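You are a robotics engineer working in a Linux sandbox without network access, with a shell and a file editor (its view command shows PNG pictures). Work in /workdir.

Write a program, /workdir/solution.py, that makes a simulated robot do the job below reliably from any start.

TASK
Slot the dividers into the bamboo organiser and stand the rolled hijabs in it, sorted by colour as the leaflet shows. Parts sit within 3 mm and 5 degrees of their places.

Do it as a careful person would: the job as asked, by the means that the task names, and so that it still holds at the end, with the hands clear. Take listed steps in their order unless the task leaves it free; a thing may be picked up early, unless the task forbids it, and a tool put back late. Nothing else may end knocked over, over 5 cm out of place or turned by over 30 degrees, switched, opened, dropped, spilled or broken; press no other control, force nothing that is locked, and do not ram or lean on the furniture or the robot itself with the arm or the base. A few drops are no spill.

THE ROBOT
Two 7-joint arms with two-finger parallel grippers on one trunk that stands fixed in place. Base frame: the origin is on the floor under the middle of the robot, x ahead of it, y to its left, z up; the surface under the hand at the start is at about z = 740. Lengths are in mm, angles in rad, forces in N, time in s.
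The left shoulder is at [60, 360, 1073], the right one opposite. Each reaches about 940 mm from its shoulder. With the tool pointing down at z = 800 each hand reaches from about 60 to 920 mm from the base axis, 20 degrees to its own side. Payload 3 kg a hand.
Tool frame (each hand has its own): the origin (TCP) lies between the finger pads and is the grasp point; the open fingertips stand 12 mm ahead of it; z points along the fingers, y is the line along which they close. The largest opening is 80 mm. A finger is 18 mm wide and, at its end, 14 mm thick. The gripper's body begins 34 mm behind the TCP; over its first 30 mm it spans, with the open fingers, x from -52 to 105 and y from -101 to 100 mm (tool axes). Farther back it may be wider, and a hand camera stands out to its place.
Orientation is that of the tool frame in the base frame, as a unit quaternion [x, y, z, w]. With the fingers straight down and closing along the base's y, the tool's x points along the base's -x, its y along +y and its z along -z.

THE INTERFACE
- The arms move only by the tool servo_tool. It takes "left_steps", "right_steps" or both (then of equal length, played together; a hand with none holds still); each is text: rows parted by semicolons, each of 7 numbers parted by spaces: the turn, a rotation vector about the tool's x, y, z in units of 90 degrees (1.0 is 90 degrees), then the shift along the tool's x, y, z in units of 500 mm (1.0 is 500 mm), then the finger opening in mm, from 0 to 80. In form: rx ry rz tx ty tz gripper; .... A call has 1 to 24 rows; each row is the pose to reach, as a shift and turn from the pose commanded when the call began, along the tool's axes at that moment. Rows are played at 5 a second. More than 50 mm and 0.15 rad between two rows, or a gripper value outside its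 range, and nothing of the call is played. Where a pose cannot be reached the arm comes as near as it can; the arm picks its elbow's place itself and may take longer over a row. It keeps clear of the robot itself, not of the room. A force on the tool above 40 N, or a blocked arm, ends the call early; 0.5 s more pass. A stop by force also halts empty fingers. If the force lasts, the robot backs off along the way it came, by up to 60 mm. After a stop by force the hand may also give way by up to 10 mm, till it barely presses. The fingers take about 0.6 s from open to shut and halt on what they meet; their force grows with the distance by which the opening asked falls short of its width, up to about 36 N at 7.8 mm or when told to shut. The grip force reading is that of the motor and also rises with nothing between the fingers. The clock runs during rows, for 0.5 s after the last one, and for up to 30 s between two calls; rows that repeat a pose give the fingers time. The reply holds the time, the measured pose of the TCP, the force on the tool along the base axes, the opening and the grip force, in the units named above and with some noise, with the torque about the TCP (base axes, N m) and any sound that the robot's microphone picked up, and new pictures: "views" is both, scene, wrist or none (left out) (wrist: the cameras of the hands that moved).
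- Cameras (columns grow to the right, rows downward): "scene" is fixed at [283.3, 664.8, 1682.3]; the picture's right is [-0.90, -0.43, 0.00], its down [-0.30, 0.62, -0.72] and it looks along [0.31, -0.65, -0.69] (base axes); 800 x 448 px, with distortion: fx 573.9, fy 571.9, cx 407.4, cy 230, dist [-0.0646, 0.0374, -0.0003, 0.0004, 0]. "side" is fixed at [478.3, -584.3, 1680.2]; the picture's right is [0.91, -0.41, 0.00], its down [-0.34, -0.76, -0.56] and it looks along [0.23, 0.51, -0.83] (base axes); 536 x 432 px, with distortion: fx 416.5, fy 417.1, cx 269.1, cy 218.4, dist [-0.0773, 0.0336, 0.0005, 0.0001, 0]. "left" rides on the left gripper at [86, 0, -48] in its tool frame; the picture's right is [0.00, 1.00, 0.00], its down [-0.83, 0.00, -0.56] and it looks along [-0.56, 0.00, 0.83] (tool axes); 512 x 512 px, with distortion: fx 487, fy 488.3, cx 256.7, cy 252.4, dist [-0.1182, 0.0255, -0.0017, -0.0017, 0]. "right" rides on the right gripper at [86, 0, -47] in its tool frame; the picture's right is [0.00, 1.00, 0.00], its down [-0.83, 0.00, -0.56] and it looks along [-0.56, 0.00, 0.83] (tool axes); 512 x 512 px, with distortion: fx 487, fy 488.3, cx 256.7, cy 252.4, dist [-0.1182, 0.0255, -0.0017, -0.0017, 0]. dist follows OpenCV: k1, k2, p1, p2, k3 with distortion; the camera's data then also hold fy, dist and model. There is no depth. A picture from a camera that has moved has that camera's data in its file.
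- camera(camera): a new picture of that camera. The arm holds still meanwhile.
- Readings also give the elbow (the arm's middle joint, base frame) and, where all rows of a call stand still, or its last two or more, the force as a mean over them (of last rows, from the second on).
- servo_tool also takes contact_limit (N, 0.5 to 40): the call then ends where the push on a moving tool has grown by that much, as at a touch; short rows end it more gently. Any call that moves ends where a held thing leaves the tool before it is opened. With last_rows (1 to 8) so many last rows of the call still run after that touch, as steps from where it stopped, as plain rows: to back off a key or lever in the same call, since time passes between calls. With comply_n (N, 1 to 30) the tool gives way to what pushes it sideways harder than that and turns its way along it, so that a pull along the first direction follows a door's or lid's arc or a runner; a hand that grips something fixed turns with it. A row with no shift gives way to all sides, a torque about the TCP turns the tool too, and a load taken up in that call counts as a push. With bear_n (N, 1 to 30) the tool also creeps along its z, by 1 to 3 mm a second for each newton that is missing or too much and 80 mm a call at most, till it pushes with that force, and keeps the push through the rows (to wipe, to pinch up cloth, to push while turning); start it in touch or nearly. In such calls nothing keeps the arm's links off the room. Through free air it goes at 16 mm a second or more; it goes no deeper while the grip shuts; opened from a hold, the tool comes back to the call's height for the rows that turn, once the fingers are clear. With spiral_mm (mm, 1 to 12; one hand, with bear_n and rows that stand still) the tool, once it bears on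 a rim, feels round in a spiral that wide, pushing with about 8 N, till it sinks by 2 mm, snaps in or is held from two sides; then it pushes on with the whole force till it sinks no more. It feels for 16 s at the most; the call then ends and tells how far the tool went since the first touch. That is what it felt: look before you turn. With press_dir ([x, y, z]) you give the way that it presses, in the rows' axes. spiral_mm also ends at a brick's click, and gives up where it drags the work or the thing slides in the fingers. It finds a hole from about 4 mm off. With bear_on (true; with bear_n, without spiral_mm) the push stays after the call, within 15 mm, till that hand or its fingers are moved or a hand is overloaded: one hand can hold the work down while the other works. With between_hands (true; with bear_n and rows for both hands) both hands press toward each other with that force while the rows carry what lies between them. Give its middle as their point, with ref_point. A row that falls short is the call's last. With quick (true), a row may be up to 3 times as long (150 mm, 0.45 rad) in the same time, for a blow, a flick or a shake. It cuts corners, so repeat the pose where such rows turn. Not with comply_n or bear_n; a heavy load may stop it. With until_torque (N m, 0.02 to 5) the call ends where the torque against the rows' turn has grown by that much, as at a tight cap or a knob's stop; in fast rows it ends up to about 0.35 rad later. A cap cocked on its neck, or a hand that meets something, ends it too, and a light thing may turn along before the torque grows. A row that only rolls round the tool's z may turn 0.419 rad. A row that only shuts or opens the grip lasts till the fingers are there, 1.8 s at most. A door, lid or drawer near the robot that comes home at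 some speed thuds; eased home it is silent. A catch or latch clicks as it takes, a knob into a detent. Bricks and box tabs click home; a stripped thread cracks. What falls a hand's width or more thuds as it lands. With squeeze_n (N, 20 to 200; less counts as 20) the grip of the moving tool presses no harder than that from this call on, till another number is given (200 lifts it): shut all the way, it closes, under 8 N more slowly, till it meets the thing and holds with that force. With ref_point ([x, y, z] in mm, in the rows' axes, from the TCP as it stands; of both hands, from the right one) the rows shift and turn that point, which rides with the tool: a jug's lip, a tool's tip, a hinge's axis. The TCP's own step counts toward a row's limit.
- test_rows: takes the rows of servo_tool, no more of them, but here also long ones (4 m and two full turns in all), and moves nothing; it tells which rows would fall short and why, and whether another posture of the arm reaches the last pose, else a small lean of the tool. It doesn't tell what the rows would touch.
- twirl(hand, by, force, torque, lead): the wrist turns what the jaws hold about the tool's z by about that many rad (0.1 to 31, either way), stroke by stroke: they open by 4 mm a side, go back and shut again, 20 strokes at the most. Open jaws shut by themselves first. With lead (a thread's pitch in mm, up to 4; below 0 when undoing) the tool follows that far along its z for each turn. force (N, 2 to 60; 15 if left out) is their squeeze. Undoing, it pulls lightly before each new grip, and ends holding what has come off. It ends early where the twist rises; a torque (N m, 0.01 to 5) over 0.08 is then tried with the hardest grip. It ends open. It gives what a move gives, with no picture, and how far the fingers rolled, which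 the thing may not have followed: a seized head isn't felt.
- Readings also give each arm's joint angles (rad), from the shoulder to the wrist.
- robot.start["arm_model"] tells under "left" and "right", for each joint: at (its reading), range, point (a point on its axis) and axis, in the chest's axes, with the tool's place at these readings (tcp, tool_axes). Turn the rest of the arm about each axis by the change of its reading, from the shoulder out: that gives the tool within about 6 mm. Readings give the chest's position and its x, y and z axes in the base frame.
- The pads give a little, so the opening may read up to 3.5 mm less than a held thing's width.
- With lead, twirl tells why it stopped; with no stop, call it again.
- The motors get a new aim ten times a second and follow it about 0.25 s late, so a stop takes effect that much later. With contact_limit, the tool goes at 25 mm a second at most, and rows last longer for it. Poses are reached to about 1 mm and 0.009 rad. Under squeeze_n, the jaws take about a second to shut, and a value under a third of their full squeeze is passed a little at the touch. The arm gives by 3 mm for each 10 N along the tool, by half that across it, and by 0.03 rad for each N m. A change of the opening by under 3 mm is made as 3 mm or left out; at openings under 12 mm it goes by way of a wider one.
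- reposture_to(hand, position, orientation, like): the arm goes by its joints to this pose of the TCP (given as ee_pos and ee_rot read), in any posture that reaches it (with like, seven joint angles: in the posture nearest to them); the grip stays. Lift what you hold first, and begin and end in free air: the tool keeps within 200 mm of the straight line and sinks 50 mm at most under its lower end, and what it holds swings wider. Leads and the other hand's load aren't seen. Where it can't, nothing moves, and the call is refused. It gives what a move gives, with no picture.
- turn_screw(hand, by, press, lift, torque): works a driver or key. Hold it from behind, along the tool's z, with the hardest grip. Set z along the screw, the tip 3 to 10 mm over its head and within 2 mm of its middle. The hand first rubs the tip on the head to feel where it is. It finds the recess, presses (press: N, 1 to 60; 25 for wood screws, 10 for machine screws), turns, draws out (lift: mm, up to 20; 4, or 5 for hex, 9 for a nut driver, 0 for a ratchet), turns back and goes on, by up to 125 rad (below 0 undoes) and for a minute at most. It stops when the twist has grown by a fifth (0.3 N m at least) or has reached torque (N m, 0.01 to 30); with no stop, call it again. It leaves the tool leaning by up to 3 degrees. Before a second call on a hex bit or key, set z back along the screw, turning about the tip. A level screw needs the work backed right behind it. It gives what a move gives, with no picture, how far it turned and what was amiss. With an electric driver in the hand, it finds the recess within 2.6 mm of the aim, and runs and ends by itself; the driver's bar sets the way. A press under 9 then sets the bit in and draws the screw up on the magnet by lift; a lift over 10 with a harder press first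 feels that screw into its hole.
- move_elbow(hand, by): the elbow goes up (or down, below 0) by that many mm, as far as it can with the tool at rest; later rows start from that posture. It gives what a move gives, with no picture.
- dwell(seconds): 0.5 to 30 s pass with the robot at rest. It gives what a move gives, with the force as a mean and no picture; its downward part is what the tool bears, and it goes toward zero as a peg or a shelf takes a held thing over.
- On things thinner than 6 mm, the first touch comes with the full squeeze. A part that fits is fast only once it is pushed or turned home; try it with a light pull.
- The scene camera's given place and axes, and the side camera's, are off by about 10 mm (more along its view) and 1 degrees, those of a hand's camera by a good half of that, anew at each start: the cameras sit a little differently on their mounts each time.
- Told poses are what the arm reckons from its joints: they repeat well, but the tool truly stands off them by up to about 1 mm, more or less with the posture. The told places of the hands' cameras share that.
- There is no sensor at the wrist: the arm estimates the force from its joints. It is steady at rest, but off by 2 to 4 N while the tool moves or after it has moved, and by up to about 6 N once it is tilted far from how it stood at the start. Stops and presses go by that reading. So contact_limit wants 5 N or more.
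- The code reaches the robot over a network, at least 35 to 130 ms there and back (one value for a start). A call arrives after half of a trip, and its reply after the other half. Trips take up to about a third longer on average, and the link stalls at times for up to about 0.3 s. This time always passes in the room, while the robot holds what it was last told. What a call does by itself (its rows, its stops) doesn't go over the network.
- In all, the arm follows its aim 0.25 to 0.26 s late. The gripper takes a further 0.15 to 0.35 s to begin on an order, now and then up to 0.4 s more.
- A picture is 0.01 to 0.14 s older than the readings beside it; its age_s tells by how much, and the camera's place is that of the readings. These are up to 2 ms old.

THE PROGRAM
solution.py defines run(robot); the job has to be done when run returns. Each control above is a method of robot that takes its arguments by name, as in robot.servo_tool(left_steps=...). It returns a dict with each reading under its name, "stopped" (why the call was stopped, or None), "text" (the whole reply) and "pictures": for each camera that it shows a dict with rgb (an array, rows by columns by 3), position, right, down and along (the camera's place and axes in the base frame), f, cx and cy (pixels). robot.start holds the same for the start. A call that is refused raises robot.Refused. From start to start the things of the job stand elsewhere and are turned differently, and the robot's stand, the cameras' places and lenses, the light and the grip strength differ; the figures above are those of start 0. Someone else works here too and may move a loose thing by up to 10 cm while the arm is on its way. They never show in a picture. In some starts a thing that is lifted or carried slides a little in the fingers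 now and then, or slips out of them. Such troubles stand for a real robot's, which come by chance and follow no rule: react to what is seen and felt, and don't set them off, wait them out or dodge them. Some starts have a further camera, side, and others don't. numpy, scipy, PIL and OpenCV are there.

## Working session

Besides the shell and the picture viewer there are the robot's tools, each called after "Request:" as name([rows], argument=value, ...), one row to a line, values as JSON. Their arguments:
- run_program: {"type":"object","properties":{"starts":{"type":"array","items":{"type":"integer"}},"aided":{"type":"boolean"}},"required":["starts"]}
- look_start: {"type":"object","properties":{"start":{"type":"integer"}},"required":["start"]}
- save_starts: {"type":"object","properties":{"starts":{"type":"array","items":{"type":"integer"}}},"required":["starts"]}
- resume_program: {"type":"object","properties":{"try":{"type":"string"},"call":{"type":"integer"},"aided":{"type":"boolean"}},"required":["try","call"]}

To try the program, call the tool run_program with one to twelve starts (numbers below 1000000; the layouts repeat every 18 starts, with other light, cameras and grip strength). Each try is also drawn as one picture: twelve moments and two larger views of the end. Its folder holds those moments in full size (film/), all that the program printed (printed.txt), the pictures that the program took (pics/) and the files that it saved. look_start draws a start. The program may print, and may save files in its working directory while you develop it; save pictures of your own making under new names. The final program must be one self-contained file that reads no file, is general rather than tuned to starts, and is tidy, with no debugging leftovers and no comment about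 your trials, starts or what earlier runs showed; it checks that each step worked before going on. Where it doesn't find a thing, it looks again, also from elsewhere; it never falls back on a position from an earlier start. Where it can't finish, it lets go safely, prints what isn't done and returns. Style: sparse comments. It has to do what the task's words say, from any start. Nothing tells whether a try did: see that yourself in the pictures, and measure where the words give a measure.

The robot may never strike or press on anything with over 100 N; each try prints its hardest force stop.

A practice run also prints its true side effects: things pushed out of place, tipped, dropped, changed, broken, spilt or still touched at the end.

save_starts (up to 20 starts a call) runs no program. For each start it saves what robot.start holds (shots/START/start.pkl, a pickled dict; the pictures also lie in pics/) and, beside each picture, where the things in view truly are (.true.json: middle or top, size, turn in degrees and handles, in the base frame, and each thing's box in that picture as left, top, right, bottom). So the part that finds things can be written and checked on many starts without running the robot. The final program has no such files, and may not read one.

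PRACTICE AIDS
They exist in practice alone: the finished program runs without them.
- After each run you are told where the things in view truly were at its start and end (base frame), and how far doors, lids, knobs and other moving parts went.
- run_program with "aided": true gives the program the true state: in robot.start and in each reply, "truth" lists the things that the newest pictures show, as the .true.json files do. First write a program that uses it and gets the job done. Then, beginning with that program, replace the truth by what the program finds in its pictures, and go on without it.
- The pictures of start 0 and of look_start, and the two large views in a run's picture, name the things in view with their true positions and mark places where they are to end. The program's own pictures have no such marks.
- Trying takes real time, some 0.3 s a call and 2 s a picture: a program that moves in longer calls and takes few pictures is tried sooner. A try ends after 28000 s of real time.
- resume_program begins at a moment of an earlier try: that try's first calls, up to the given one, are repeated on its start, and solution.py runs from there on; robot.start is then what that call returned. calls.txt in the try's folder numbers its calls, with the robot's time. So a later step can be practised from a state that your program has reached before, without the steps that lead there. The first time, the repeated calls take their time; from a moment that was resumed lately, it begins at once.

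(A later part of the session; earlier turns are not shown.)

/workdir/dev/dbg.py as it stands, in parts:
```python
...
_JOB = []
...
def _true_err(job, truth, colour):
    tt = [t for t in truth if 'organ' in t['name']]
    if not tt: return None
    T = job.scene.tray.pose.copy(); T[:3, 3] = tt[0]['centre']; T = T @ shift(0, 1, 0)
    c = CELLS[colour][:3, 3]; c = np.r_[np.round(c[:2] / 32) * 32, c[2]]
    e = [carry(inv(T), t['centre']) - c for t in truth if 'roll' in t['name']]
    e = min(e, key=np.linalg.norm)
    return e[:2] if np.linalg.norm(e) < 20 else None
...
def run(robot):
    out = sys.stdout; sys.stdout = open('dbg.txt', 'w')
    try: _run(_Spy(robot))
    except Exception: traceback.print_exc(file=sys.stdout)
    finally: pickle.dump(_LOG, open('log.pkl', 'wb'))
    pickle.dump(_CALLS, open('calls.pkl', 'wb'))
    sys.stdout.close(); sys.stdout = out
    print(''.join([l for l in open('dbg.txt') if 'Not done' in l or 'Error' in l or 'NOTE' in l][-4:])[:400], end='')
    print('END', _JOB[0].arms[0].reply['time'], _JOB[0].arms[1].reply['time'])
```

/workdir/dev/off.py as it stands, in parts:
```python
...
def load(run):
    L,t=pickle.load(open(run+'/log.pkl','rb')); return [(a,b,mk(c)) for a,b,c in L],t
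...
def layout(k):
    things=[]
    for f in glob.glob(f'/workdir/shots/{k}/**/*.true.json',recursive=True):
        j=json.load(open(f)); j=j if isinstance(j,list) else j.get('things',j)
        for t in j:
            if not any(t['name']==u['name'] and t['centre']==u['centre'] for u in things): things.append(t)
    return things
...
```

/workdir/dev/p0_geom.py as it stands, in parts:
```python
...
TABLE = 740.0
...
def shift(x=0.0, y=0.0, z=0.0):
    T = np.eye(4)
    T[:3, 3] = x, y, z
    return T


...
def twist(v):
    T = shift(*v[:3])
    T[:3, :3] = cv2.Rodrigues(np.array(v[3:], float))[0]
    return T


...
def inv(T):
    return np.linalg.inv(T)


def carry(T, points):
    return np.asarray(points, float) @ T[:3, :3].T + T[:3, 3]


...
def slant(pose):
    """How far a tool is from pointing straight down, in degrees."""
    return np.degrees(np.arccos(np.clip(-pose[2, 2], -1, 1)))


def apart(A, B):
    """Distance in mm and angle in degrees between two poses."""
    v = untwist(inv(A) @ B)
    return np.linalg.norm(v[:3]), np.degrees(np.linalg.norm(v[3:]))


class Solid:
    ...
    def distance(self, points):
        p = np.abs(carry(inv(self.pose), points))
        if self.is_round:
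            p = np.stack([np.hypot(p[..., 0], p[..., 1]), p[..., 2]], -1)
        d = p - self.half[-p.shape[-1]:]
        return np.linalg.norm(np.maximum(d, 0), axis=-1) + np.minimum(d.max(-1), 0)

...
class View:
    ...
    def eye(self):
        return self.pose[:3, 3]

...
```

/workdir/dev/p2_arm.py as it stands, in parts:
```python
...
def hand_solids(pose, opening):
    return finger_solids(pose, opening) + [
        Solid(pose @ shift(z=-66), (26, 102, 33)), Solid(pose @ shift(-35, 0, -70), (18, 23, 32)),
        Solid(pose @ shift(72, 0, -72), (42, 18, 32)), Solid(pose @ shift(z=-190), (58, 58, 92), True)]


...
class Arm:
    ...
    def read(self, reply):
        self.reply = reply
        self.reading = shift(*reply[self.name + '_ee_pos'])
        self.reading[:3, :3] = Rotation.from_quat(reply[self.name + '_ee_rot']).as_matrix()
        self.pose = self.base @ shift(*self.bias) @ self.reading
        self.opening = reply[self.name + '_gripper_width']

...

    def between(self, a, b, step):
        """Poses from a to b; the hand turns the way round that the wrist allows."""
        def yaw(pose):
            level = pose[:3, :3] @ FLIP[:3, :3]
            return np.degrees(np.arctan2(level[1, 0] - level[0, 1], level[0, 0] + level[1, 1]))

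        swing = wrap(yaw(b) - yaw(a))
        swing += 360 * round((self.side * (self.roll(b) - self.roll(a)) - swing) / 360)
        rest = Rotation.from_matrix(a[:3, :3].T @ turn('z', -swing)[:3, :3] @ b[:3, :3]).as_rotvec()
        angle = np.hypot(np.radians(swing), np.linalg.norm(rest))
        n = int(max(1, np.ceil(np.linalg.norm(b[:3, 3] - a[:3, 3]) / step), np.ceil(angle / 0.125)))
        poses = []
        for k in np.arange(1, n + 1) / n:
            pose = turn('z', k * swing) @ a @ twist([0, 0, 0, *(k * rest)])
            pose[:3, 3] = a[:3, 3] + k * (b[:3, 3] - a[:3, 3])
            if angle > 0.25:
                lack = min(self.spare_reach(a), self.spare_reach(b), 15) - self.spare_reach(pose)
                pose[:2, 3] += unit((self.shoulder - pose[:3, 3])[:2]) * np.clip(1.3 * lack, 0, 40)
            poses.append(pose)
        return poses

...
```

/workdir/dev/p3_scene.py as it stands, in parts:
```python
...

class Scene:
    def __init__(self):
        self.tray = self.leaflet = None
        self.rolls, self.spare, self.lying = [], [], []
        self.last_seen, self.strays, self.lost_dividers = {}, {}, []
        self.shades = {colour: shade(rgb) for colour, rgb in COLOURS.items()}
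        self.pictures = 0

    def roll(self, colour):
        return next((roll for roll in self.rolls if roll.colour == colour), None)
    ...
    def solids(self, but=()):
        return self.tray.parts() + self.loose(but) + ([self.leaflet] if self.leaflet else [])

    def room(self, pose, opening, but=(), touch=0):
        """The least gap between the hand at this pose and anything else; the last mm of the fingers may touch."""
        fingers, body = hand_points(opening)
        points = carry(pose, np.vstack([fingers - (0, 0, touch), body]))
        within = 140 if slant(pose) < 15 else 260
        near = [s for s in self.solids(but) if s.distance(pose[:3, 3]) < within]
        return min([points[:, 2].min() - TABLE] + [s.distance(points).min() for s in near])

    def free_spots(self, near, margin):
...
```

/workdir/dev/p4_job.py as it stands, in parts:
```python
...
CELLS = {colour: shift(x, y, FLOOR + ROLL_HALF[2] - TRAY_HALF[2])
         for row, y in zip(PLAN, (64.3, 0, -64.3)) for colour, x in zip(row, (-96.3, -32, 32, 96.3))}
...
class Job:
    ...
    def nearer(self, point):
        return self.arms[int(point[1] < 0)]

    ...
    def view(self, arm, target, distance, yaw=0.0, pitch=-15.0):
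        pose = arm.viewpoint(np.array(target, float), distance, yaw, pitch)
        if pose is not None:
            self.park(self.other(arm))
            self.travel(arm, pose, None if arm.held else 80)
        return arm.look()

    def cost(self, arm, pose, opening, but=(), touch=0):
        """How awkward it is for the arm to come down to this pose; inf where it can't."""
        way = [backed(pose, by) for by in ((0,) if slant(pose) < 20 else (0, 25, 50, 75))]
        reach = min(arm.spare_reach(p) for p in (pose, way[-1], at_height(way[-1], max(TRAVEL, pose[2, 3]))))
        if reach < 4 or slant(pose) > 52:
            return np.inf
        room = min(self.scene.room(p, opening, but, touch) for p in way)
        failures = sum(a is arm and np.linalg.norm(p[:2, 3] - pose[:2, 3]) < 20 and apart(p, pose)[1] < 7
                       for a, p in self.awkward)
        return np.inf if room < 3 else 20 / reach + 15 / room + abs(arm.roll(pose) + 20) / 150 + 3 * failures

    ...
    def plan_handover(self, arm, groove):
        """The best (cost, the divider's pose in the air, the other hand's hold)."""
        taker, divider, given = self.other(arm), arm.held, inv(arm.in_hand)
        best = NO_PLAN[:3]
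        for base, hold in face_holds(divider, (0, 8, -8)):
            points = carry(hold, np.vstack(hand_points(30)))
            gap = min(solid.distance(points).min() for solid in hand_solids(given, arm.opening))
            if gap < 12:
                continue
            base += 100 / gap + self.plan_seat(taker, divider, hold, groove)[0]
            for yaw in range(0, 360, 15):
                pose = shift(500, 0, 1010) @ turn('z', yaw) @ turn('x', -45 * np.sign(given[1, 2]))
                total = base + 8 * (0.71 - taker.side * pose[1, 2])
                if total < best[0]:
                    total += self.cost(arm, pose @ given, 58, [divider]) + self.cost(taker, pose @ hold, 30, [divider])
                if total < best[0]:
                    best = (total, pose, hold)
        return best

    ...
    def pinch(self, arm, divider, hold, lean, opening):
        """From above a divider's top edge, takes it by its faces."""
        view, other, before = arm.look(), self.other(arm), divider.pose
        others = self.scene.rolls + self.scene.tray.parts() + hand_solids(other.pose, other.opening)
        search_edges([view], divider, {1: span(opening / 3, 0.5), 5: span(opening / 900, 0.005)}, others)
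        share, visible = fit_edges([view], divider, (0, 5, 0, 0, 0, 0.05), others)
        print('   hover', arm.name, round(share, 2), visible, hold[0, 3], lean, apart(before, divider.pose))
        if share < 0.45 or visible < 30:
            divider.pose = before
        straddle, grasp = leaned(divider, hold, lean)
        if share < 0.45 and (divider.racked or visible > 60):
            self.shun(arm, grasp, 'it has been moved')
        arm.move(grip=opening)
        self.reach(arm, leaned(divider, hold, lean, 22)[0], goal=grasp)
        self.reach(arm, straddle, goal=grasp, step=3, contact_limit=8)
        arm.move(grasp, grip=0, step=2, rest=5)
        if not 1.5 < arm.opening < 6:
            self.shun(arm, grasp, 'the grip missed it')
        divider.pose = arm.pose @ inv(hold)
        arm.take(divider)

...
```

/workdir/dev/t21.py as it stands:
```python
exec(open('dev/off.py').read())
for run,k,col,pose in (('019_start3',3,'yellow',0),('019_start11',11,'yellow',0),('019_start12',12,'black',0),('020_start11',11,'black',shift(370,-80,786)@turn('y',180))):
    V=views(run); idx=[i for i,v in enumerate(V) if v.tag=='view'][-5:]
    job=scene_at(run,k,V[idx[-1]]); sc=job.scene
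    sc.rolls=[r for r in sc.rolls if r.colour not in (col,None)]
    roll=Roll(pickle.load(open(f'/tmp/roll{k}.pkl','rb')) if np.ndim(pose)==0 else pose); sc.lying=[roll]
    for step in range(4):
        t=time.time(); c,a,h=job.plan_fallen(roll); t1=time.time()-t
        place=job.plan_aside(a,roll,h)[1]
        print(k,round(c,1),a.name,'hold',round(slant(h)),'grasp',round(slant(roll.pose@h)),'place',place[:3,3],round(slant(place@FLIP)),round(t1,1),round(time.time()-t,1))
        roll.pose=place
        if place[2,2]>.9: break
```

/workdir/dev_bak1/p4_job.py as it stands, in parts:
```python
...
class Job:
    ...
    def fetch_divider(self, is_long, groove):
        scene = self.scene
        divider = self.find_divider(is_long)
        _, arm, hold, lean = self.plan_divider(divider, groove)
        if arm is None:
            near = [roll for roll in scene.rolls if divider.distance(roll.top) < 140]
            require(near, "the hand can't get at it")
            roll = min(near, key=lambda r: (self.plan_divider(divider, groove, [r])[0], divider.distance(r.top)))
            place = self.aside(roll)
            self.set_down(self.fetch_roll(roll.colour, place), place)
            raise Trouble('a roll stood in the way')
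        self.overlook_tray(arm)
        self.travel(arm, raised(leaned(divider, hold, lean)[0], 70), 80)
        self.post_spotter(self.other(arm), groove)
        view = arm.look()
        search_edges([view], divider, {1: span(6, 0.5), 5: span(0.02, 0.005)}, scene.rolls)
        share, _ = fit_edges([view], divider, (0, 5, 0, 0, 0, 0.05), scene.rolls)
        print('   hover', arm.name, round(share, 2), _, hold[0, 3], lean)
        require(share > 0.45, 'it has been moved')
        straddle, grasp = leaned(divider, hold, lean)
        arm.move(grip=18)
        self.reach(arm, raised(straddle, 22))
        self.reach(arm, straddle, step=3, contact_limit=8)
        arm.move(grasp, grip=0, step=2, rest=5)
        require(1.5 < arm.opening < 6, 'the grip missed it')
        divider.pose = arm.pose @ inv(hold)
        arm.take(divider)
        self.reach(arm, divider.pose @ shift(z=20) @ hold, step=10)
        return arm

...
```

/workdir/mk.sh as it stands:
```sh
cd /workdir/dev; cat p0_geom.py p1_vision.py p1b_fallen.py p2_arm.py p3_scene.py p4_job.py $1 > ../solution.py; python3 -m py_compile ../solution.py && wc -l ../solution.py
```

View /workdir/pics/a.png

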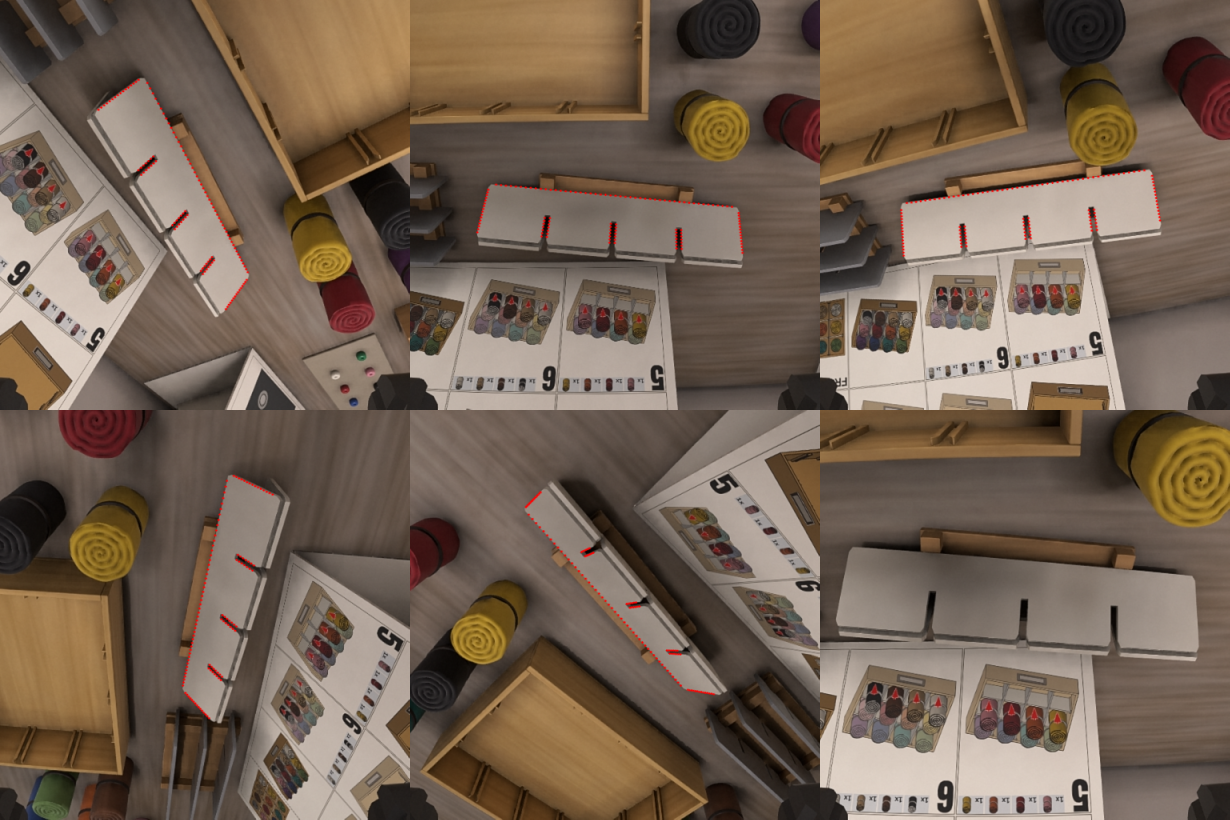

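```bash
cd /workdir; cat dev/kin.py | head -40; python3 - <<'E'
exec(open('/workdir/dev/off.py').read())
st=pickle.load(open('/workdir/shots/4/start.pkl','rb')); m=st['arm_model']['left']
chest=shift(*st['chest position']); chest[:3,:3]=np.array(st['chest axes']).T
def fk(q):
    T=np.eye(4); pts=[]
    for i in range(7):
        p,a=np.array(m['point'][i]),np.array(m['axis'][i]); pts.append(carry(chest@T,p))
        T=T@shift(*p)@twist([0,0,0,*(a*(q[i]-m['at'][i]))])@shift(*-p)
    return np.array(pts+[carry(chest@T,m['tcp'])])
print(fk([0.337, 0.916, -0.325, 1.792, -0.478, -0.358, -0.918]))
print(sorted({(t['name'],tuple(t['centre']),tuple(t.get('size',()))) for t in layout(4) if 'roll' not in t['name']}))
E
ls runs/022_start4/film; grep -E "^21[789] " runs/022_start4/calls.txt
```

```text
import numpy as np, pickle
from scipy.spatial.transform import Rotation as Rot
def down(yaw=0.0, pitch=0.0):
    return (Rot.from_euler('z',yaw,degrees=True)*Rot.from_euler('y',-pitch,degrees=True)).as_matrix()@np.diag([-1.,1,-1])
class Kin:
    def __init__(s,m,chest=(0,0,1073)):
        s.at=np.array(m['at']); s.rng=np.array(m['range']); s.pt=np.array(m['point'])+chest; s.ax=np.array(m['axis']); s.ax/=np.linalg.norm(s.ax,axis=1)[:,None]
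        s.tcp=np.array(m['tcp'])+chest; s.R=np.array(m['tool_axes']).T
    def fk(s,q):
        R=np.eye(3); t=np.zeros(3); P=[];A=[]
        for i in range(7):
            P.append(R@s.pt[i]+t); A.append(R@s.ax[i])
            r=Rot.from_rotvec(s.ax[i]*(q[i]-s.at[i])).as_matrix()
            t=t+R@(s.pt[i]-r@s.pt[i]); R=R@r
        return R@s.tcp+t,R@s.R,np.array(P),np.array(A)
    def ik(s,p,R,q=None,it=80):
        q=s.at.copy() if q is None else q.copy()
        for _ in range(it):
            a,b,P,A=s.fk(q)
            e=np.r_[(p-a)/300,Rot.from_matrix(R@b.T).as_rotvec()]
            if np.abs(e).max()<1e-4: break
            J=np.vstack([np.cross(A,a-P).T/300,A.T])
            dq=J.T@np.linalg.solve(J@J.T+1e-3*np.eye(6),e); dq*=min(1,0.3/np.abs(dq).max())
            q=np.clip(q+dq,s.rng[:,0],s.rng[:,1])
        return q,np.linalg.norm(e[:3])*300,np.linalg.norm(e[3:])
if __name__=='__main__':
    d=pickle.load(open('shots/0/start.pkl','rb'))
    K=Kin(d['arm_model']['right'])
    for p in [(862,-110,795),(868,-99,880),(868,-99,900),(862,-260,880),(855,52,880),(700,150,880),(750,160,880),(750,160,900),(650,160,900),(400,100,900),(337,-143,820),(337,-143,950)]:
      for yaw in (-90,0,90):
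        q,a,b=K.ik(np.array(p,float),down(yaw)); print(p,yaw,np.round(q,2),round(a,1),round(b,3))
    K=Kin(d['arm_model']['left'])
    for p in [(852,3,880),(856,43,880),(857,210,880),(750,-200,880),(650,-260,900)]:
      for yaw in (-90,0,90):
        q,a,b=K.ik(np.array(p,float),down(yaw)); print('L',p,yaw,np.round(q,2),round(a,1),round(b,3))
[[  60.07  359.79 1073.  ]
 [  60.07  359.79 1073.  ]
 [ 296.63  276.87 1265.46]
 [ 350.22  285.95 1203.41]
 [ 602.89  330.37  905.97]
 [ 602.89  330.37  905.97]
 [ 721.32  264.23  877.47]
 [ 790.47  257.05  805.59]]
[('bamboo organiser', (580.0, 33.0, 772.0), (268.0, 206.0, 64.0)), ('long divider', (768.0, 140.0, 775.0), (254.0, 4.0, 58.0)), ('long divider', (803.0, 136.0, 775.0), (254.0, 4.0, 58.0)), ('short divider', (745.0, -128.0, 775.0), (190.0, 4.0, 58.0)), ('short divider', (780.0, -130.0, 775.0), (190.0, 4.0, 58.0)), ('short divider', (815.0, -131.0, 775.0), (190.0, 4.0, 58.0))]
00_0s.png
01_28s.png
02_46s.png
03_73s.png
04_100s.png
05_138s.png
06_197s.png
07_236s.png
08_324s.png
09_402s.png
10_486s.png
11_601s.png
217 461.1 s camera
218 466.0 s servo_tool
219 470.3 s servo_tool
```

```bash
cd /workdir; python3 - <<'E'
p='dev/p2_arm.py'; s=open(p).read()
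def rep(a,b,cnt=1):
    global s
    assert s.count(a)==cnt,(a,s.count(a)); s=s.replace(a,b)
rep('''    def between(self, a, b, step):''','''    def wrists(self, pose):
        """Where the middle of the wrist may be at this pose, as the elbow swings."""
        x, y, _ = carry(inv(pose), self.shoulder)
        angles = np.arctan2(y, x) + np.array([-0.6, 0, 0.6])
        return carry(pose, np.c_[self.wrist_out * np.cos(angles), self.wrist_out * np.sin(angles),
                                 np.full(3, -self.wrist_back)])

    def between(self, a, b, step):''')
open(p,'w').write(s)
p='dev/p3_scene.py'; s=open(p).read()
rep('''        near = [s for s in self.solids(but) if s.distance(pose[:3, 3]) < within]
        return min([points[:, 2].min() - TABLE] + [s.distance(points).min() for s in near])
''','''        return gap(points, [s for s in self.solids(but) if s.distance(pose[:3, 3]) < within])
''')
rep('''class Scene:
''','''def gap(points, solids):
    return min([points[:, 2].min() - TABLE] + [solid.distance(points).min() for solid in solids])


class Scene:
''')
open(p,'w').write(s)
p='dev/p4_job.py'; s=open(p).read()
rep('''        room = min(self.scene.room(p, opening, but, touch) for p in way)
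''','''        room = min(self.scene.room(p, opening, but, touch) for p in way)
        if slant(pose) > 20:
            room = min(room, gap(arm.wrists(pose), self.scene.solids(but)) - 88)
''')
rep('''            gap = min(solid.distance(points).min() for solid in hand_solids(given, arm.opening))
            if gap < 12:
                continue
            base += 100 / gap +''','''            room = min(solid.distance(points).min() for solid in hand_solids(given, arm.opening))
            if room < 12:
                continue
            base += 100 / room +''')
rep("hold[0, 3], lean, apart(before, divider.pose))","hold[0, 3], lean)")
open(p,'w').write(s)
E
grep -n "gap\b" dev/p0_geom.py dev/p1*.py | head; python3 dev/t21.py; sh mk.sh dbg.py
```

```text
dev/p0_geom.py:131:            gap = middle ** 2 - (start[:2] @ start[:2] - half[0] ** 2) / square
dev/p0_geom.py:132:            root = np.where(gap > 0, np.sqrt(np.abs(gap)), -1.0)
3 8.1 left hold 90 grasp 0 place [430.  60. 764.] 90 1.5 2.1
3 5.8 right hold 45 grasp 45 place [450. 180. 786.] 0 1.8 1.9
11 11.8 left hold 105 grasp 16 place [370. -40. 764.] 90 1.5 2.1
11 5.8 right hold 45 grasp 45 place [ 550. -300.  786.] 0 1.6 1.8
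12 15.1 left hold 135 grasp 43 place [350. -40. 764.] 90 2.4 3.6
12 5.5 right hold 45 grasp 45 place [390. 100. 786.] 0 1.1 1.2
11 9.9 left hold 135 grasp 45 place [350.  40. 764.] 90 1.8 2.7
11 5.6 right hold 45 grasp 45 place [ 390. -100.  786.] 0 1.0 1.1
1958 ../solution.py
```

```bash
cd /workdir; sed -i 's/^def gap(points, solids)/def clearance(points, solids)/; s/return gap(points, \[s/return clearance(points, [s/' dev/p3_scene.py; sed -i 's/min(room, gap(arm.wrists/min(room, clearance(arm.wrists/' dev/p4_job.py
python3 - <<'E'
p='/workdir/dev/dbg.py'; s=open(p).read()
s=s.replace('''    finally: pickle.dump(_LOG''','''    try:
        job = _JOB[0]; errs = {}
        if job.arms[0].robot.last.get('truth') is not None:
            for yaw, dx in ((0, -75), (0, 75)):
                at = carry(job.scene.tray.pose, (dx, 0, 32)); job.view(job.nearer(job.scene.tray.at), at, 240, yaw, -25)
                for c in CELLS:
                    e = _true_err(job, job.arms[0].robot.last.get('truth'), c)
                    if e is not None: errs[c] = round(float(np.linalg.norm(e)), 1)
            print('FINAL', len(errs), max(errs.values(), default=None))
    except Exception: traceback.print_exc(file=sys.stdout)
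    finally: pickle.dump(_LOG''')
s=s.replace("if 'Not done' in l or","if 'Not done' in l or 'FINAL' in l or")
open(p,'w').write(s)
E
sh mk.sh dbg.py
```

```text
1968 ../solution.py
```

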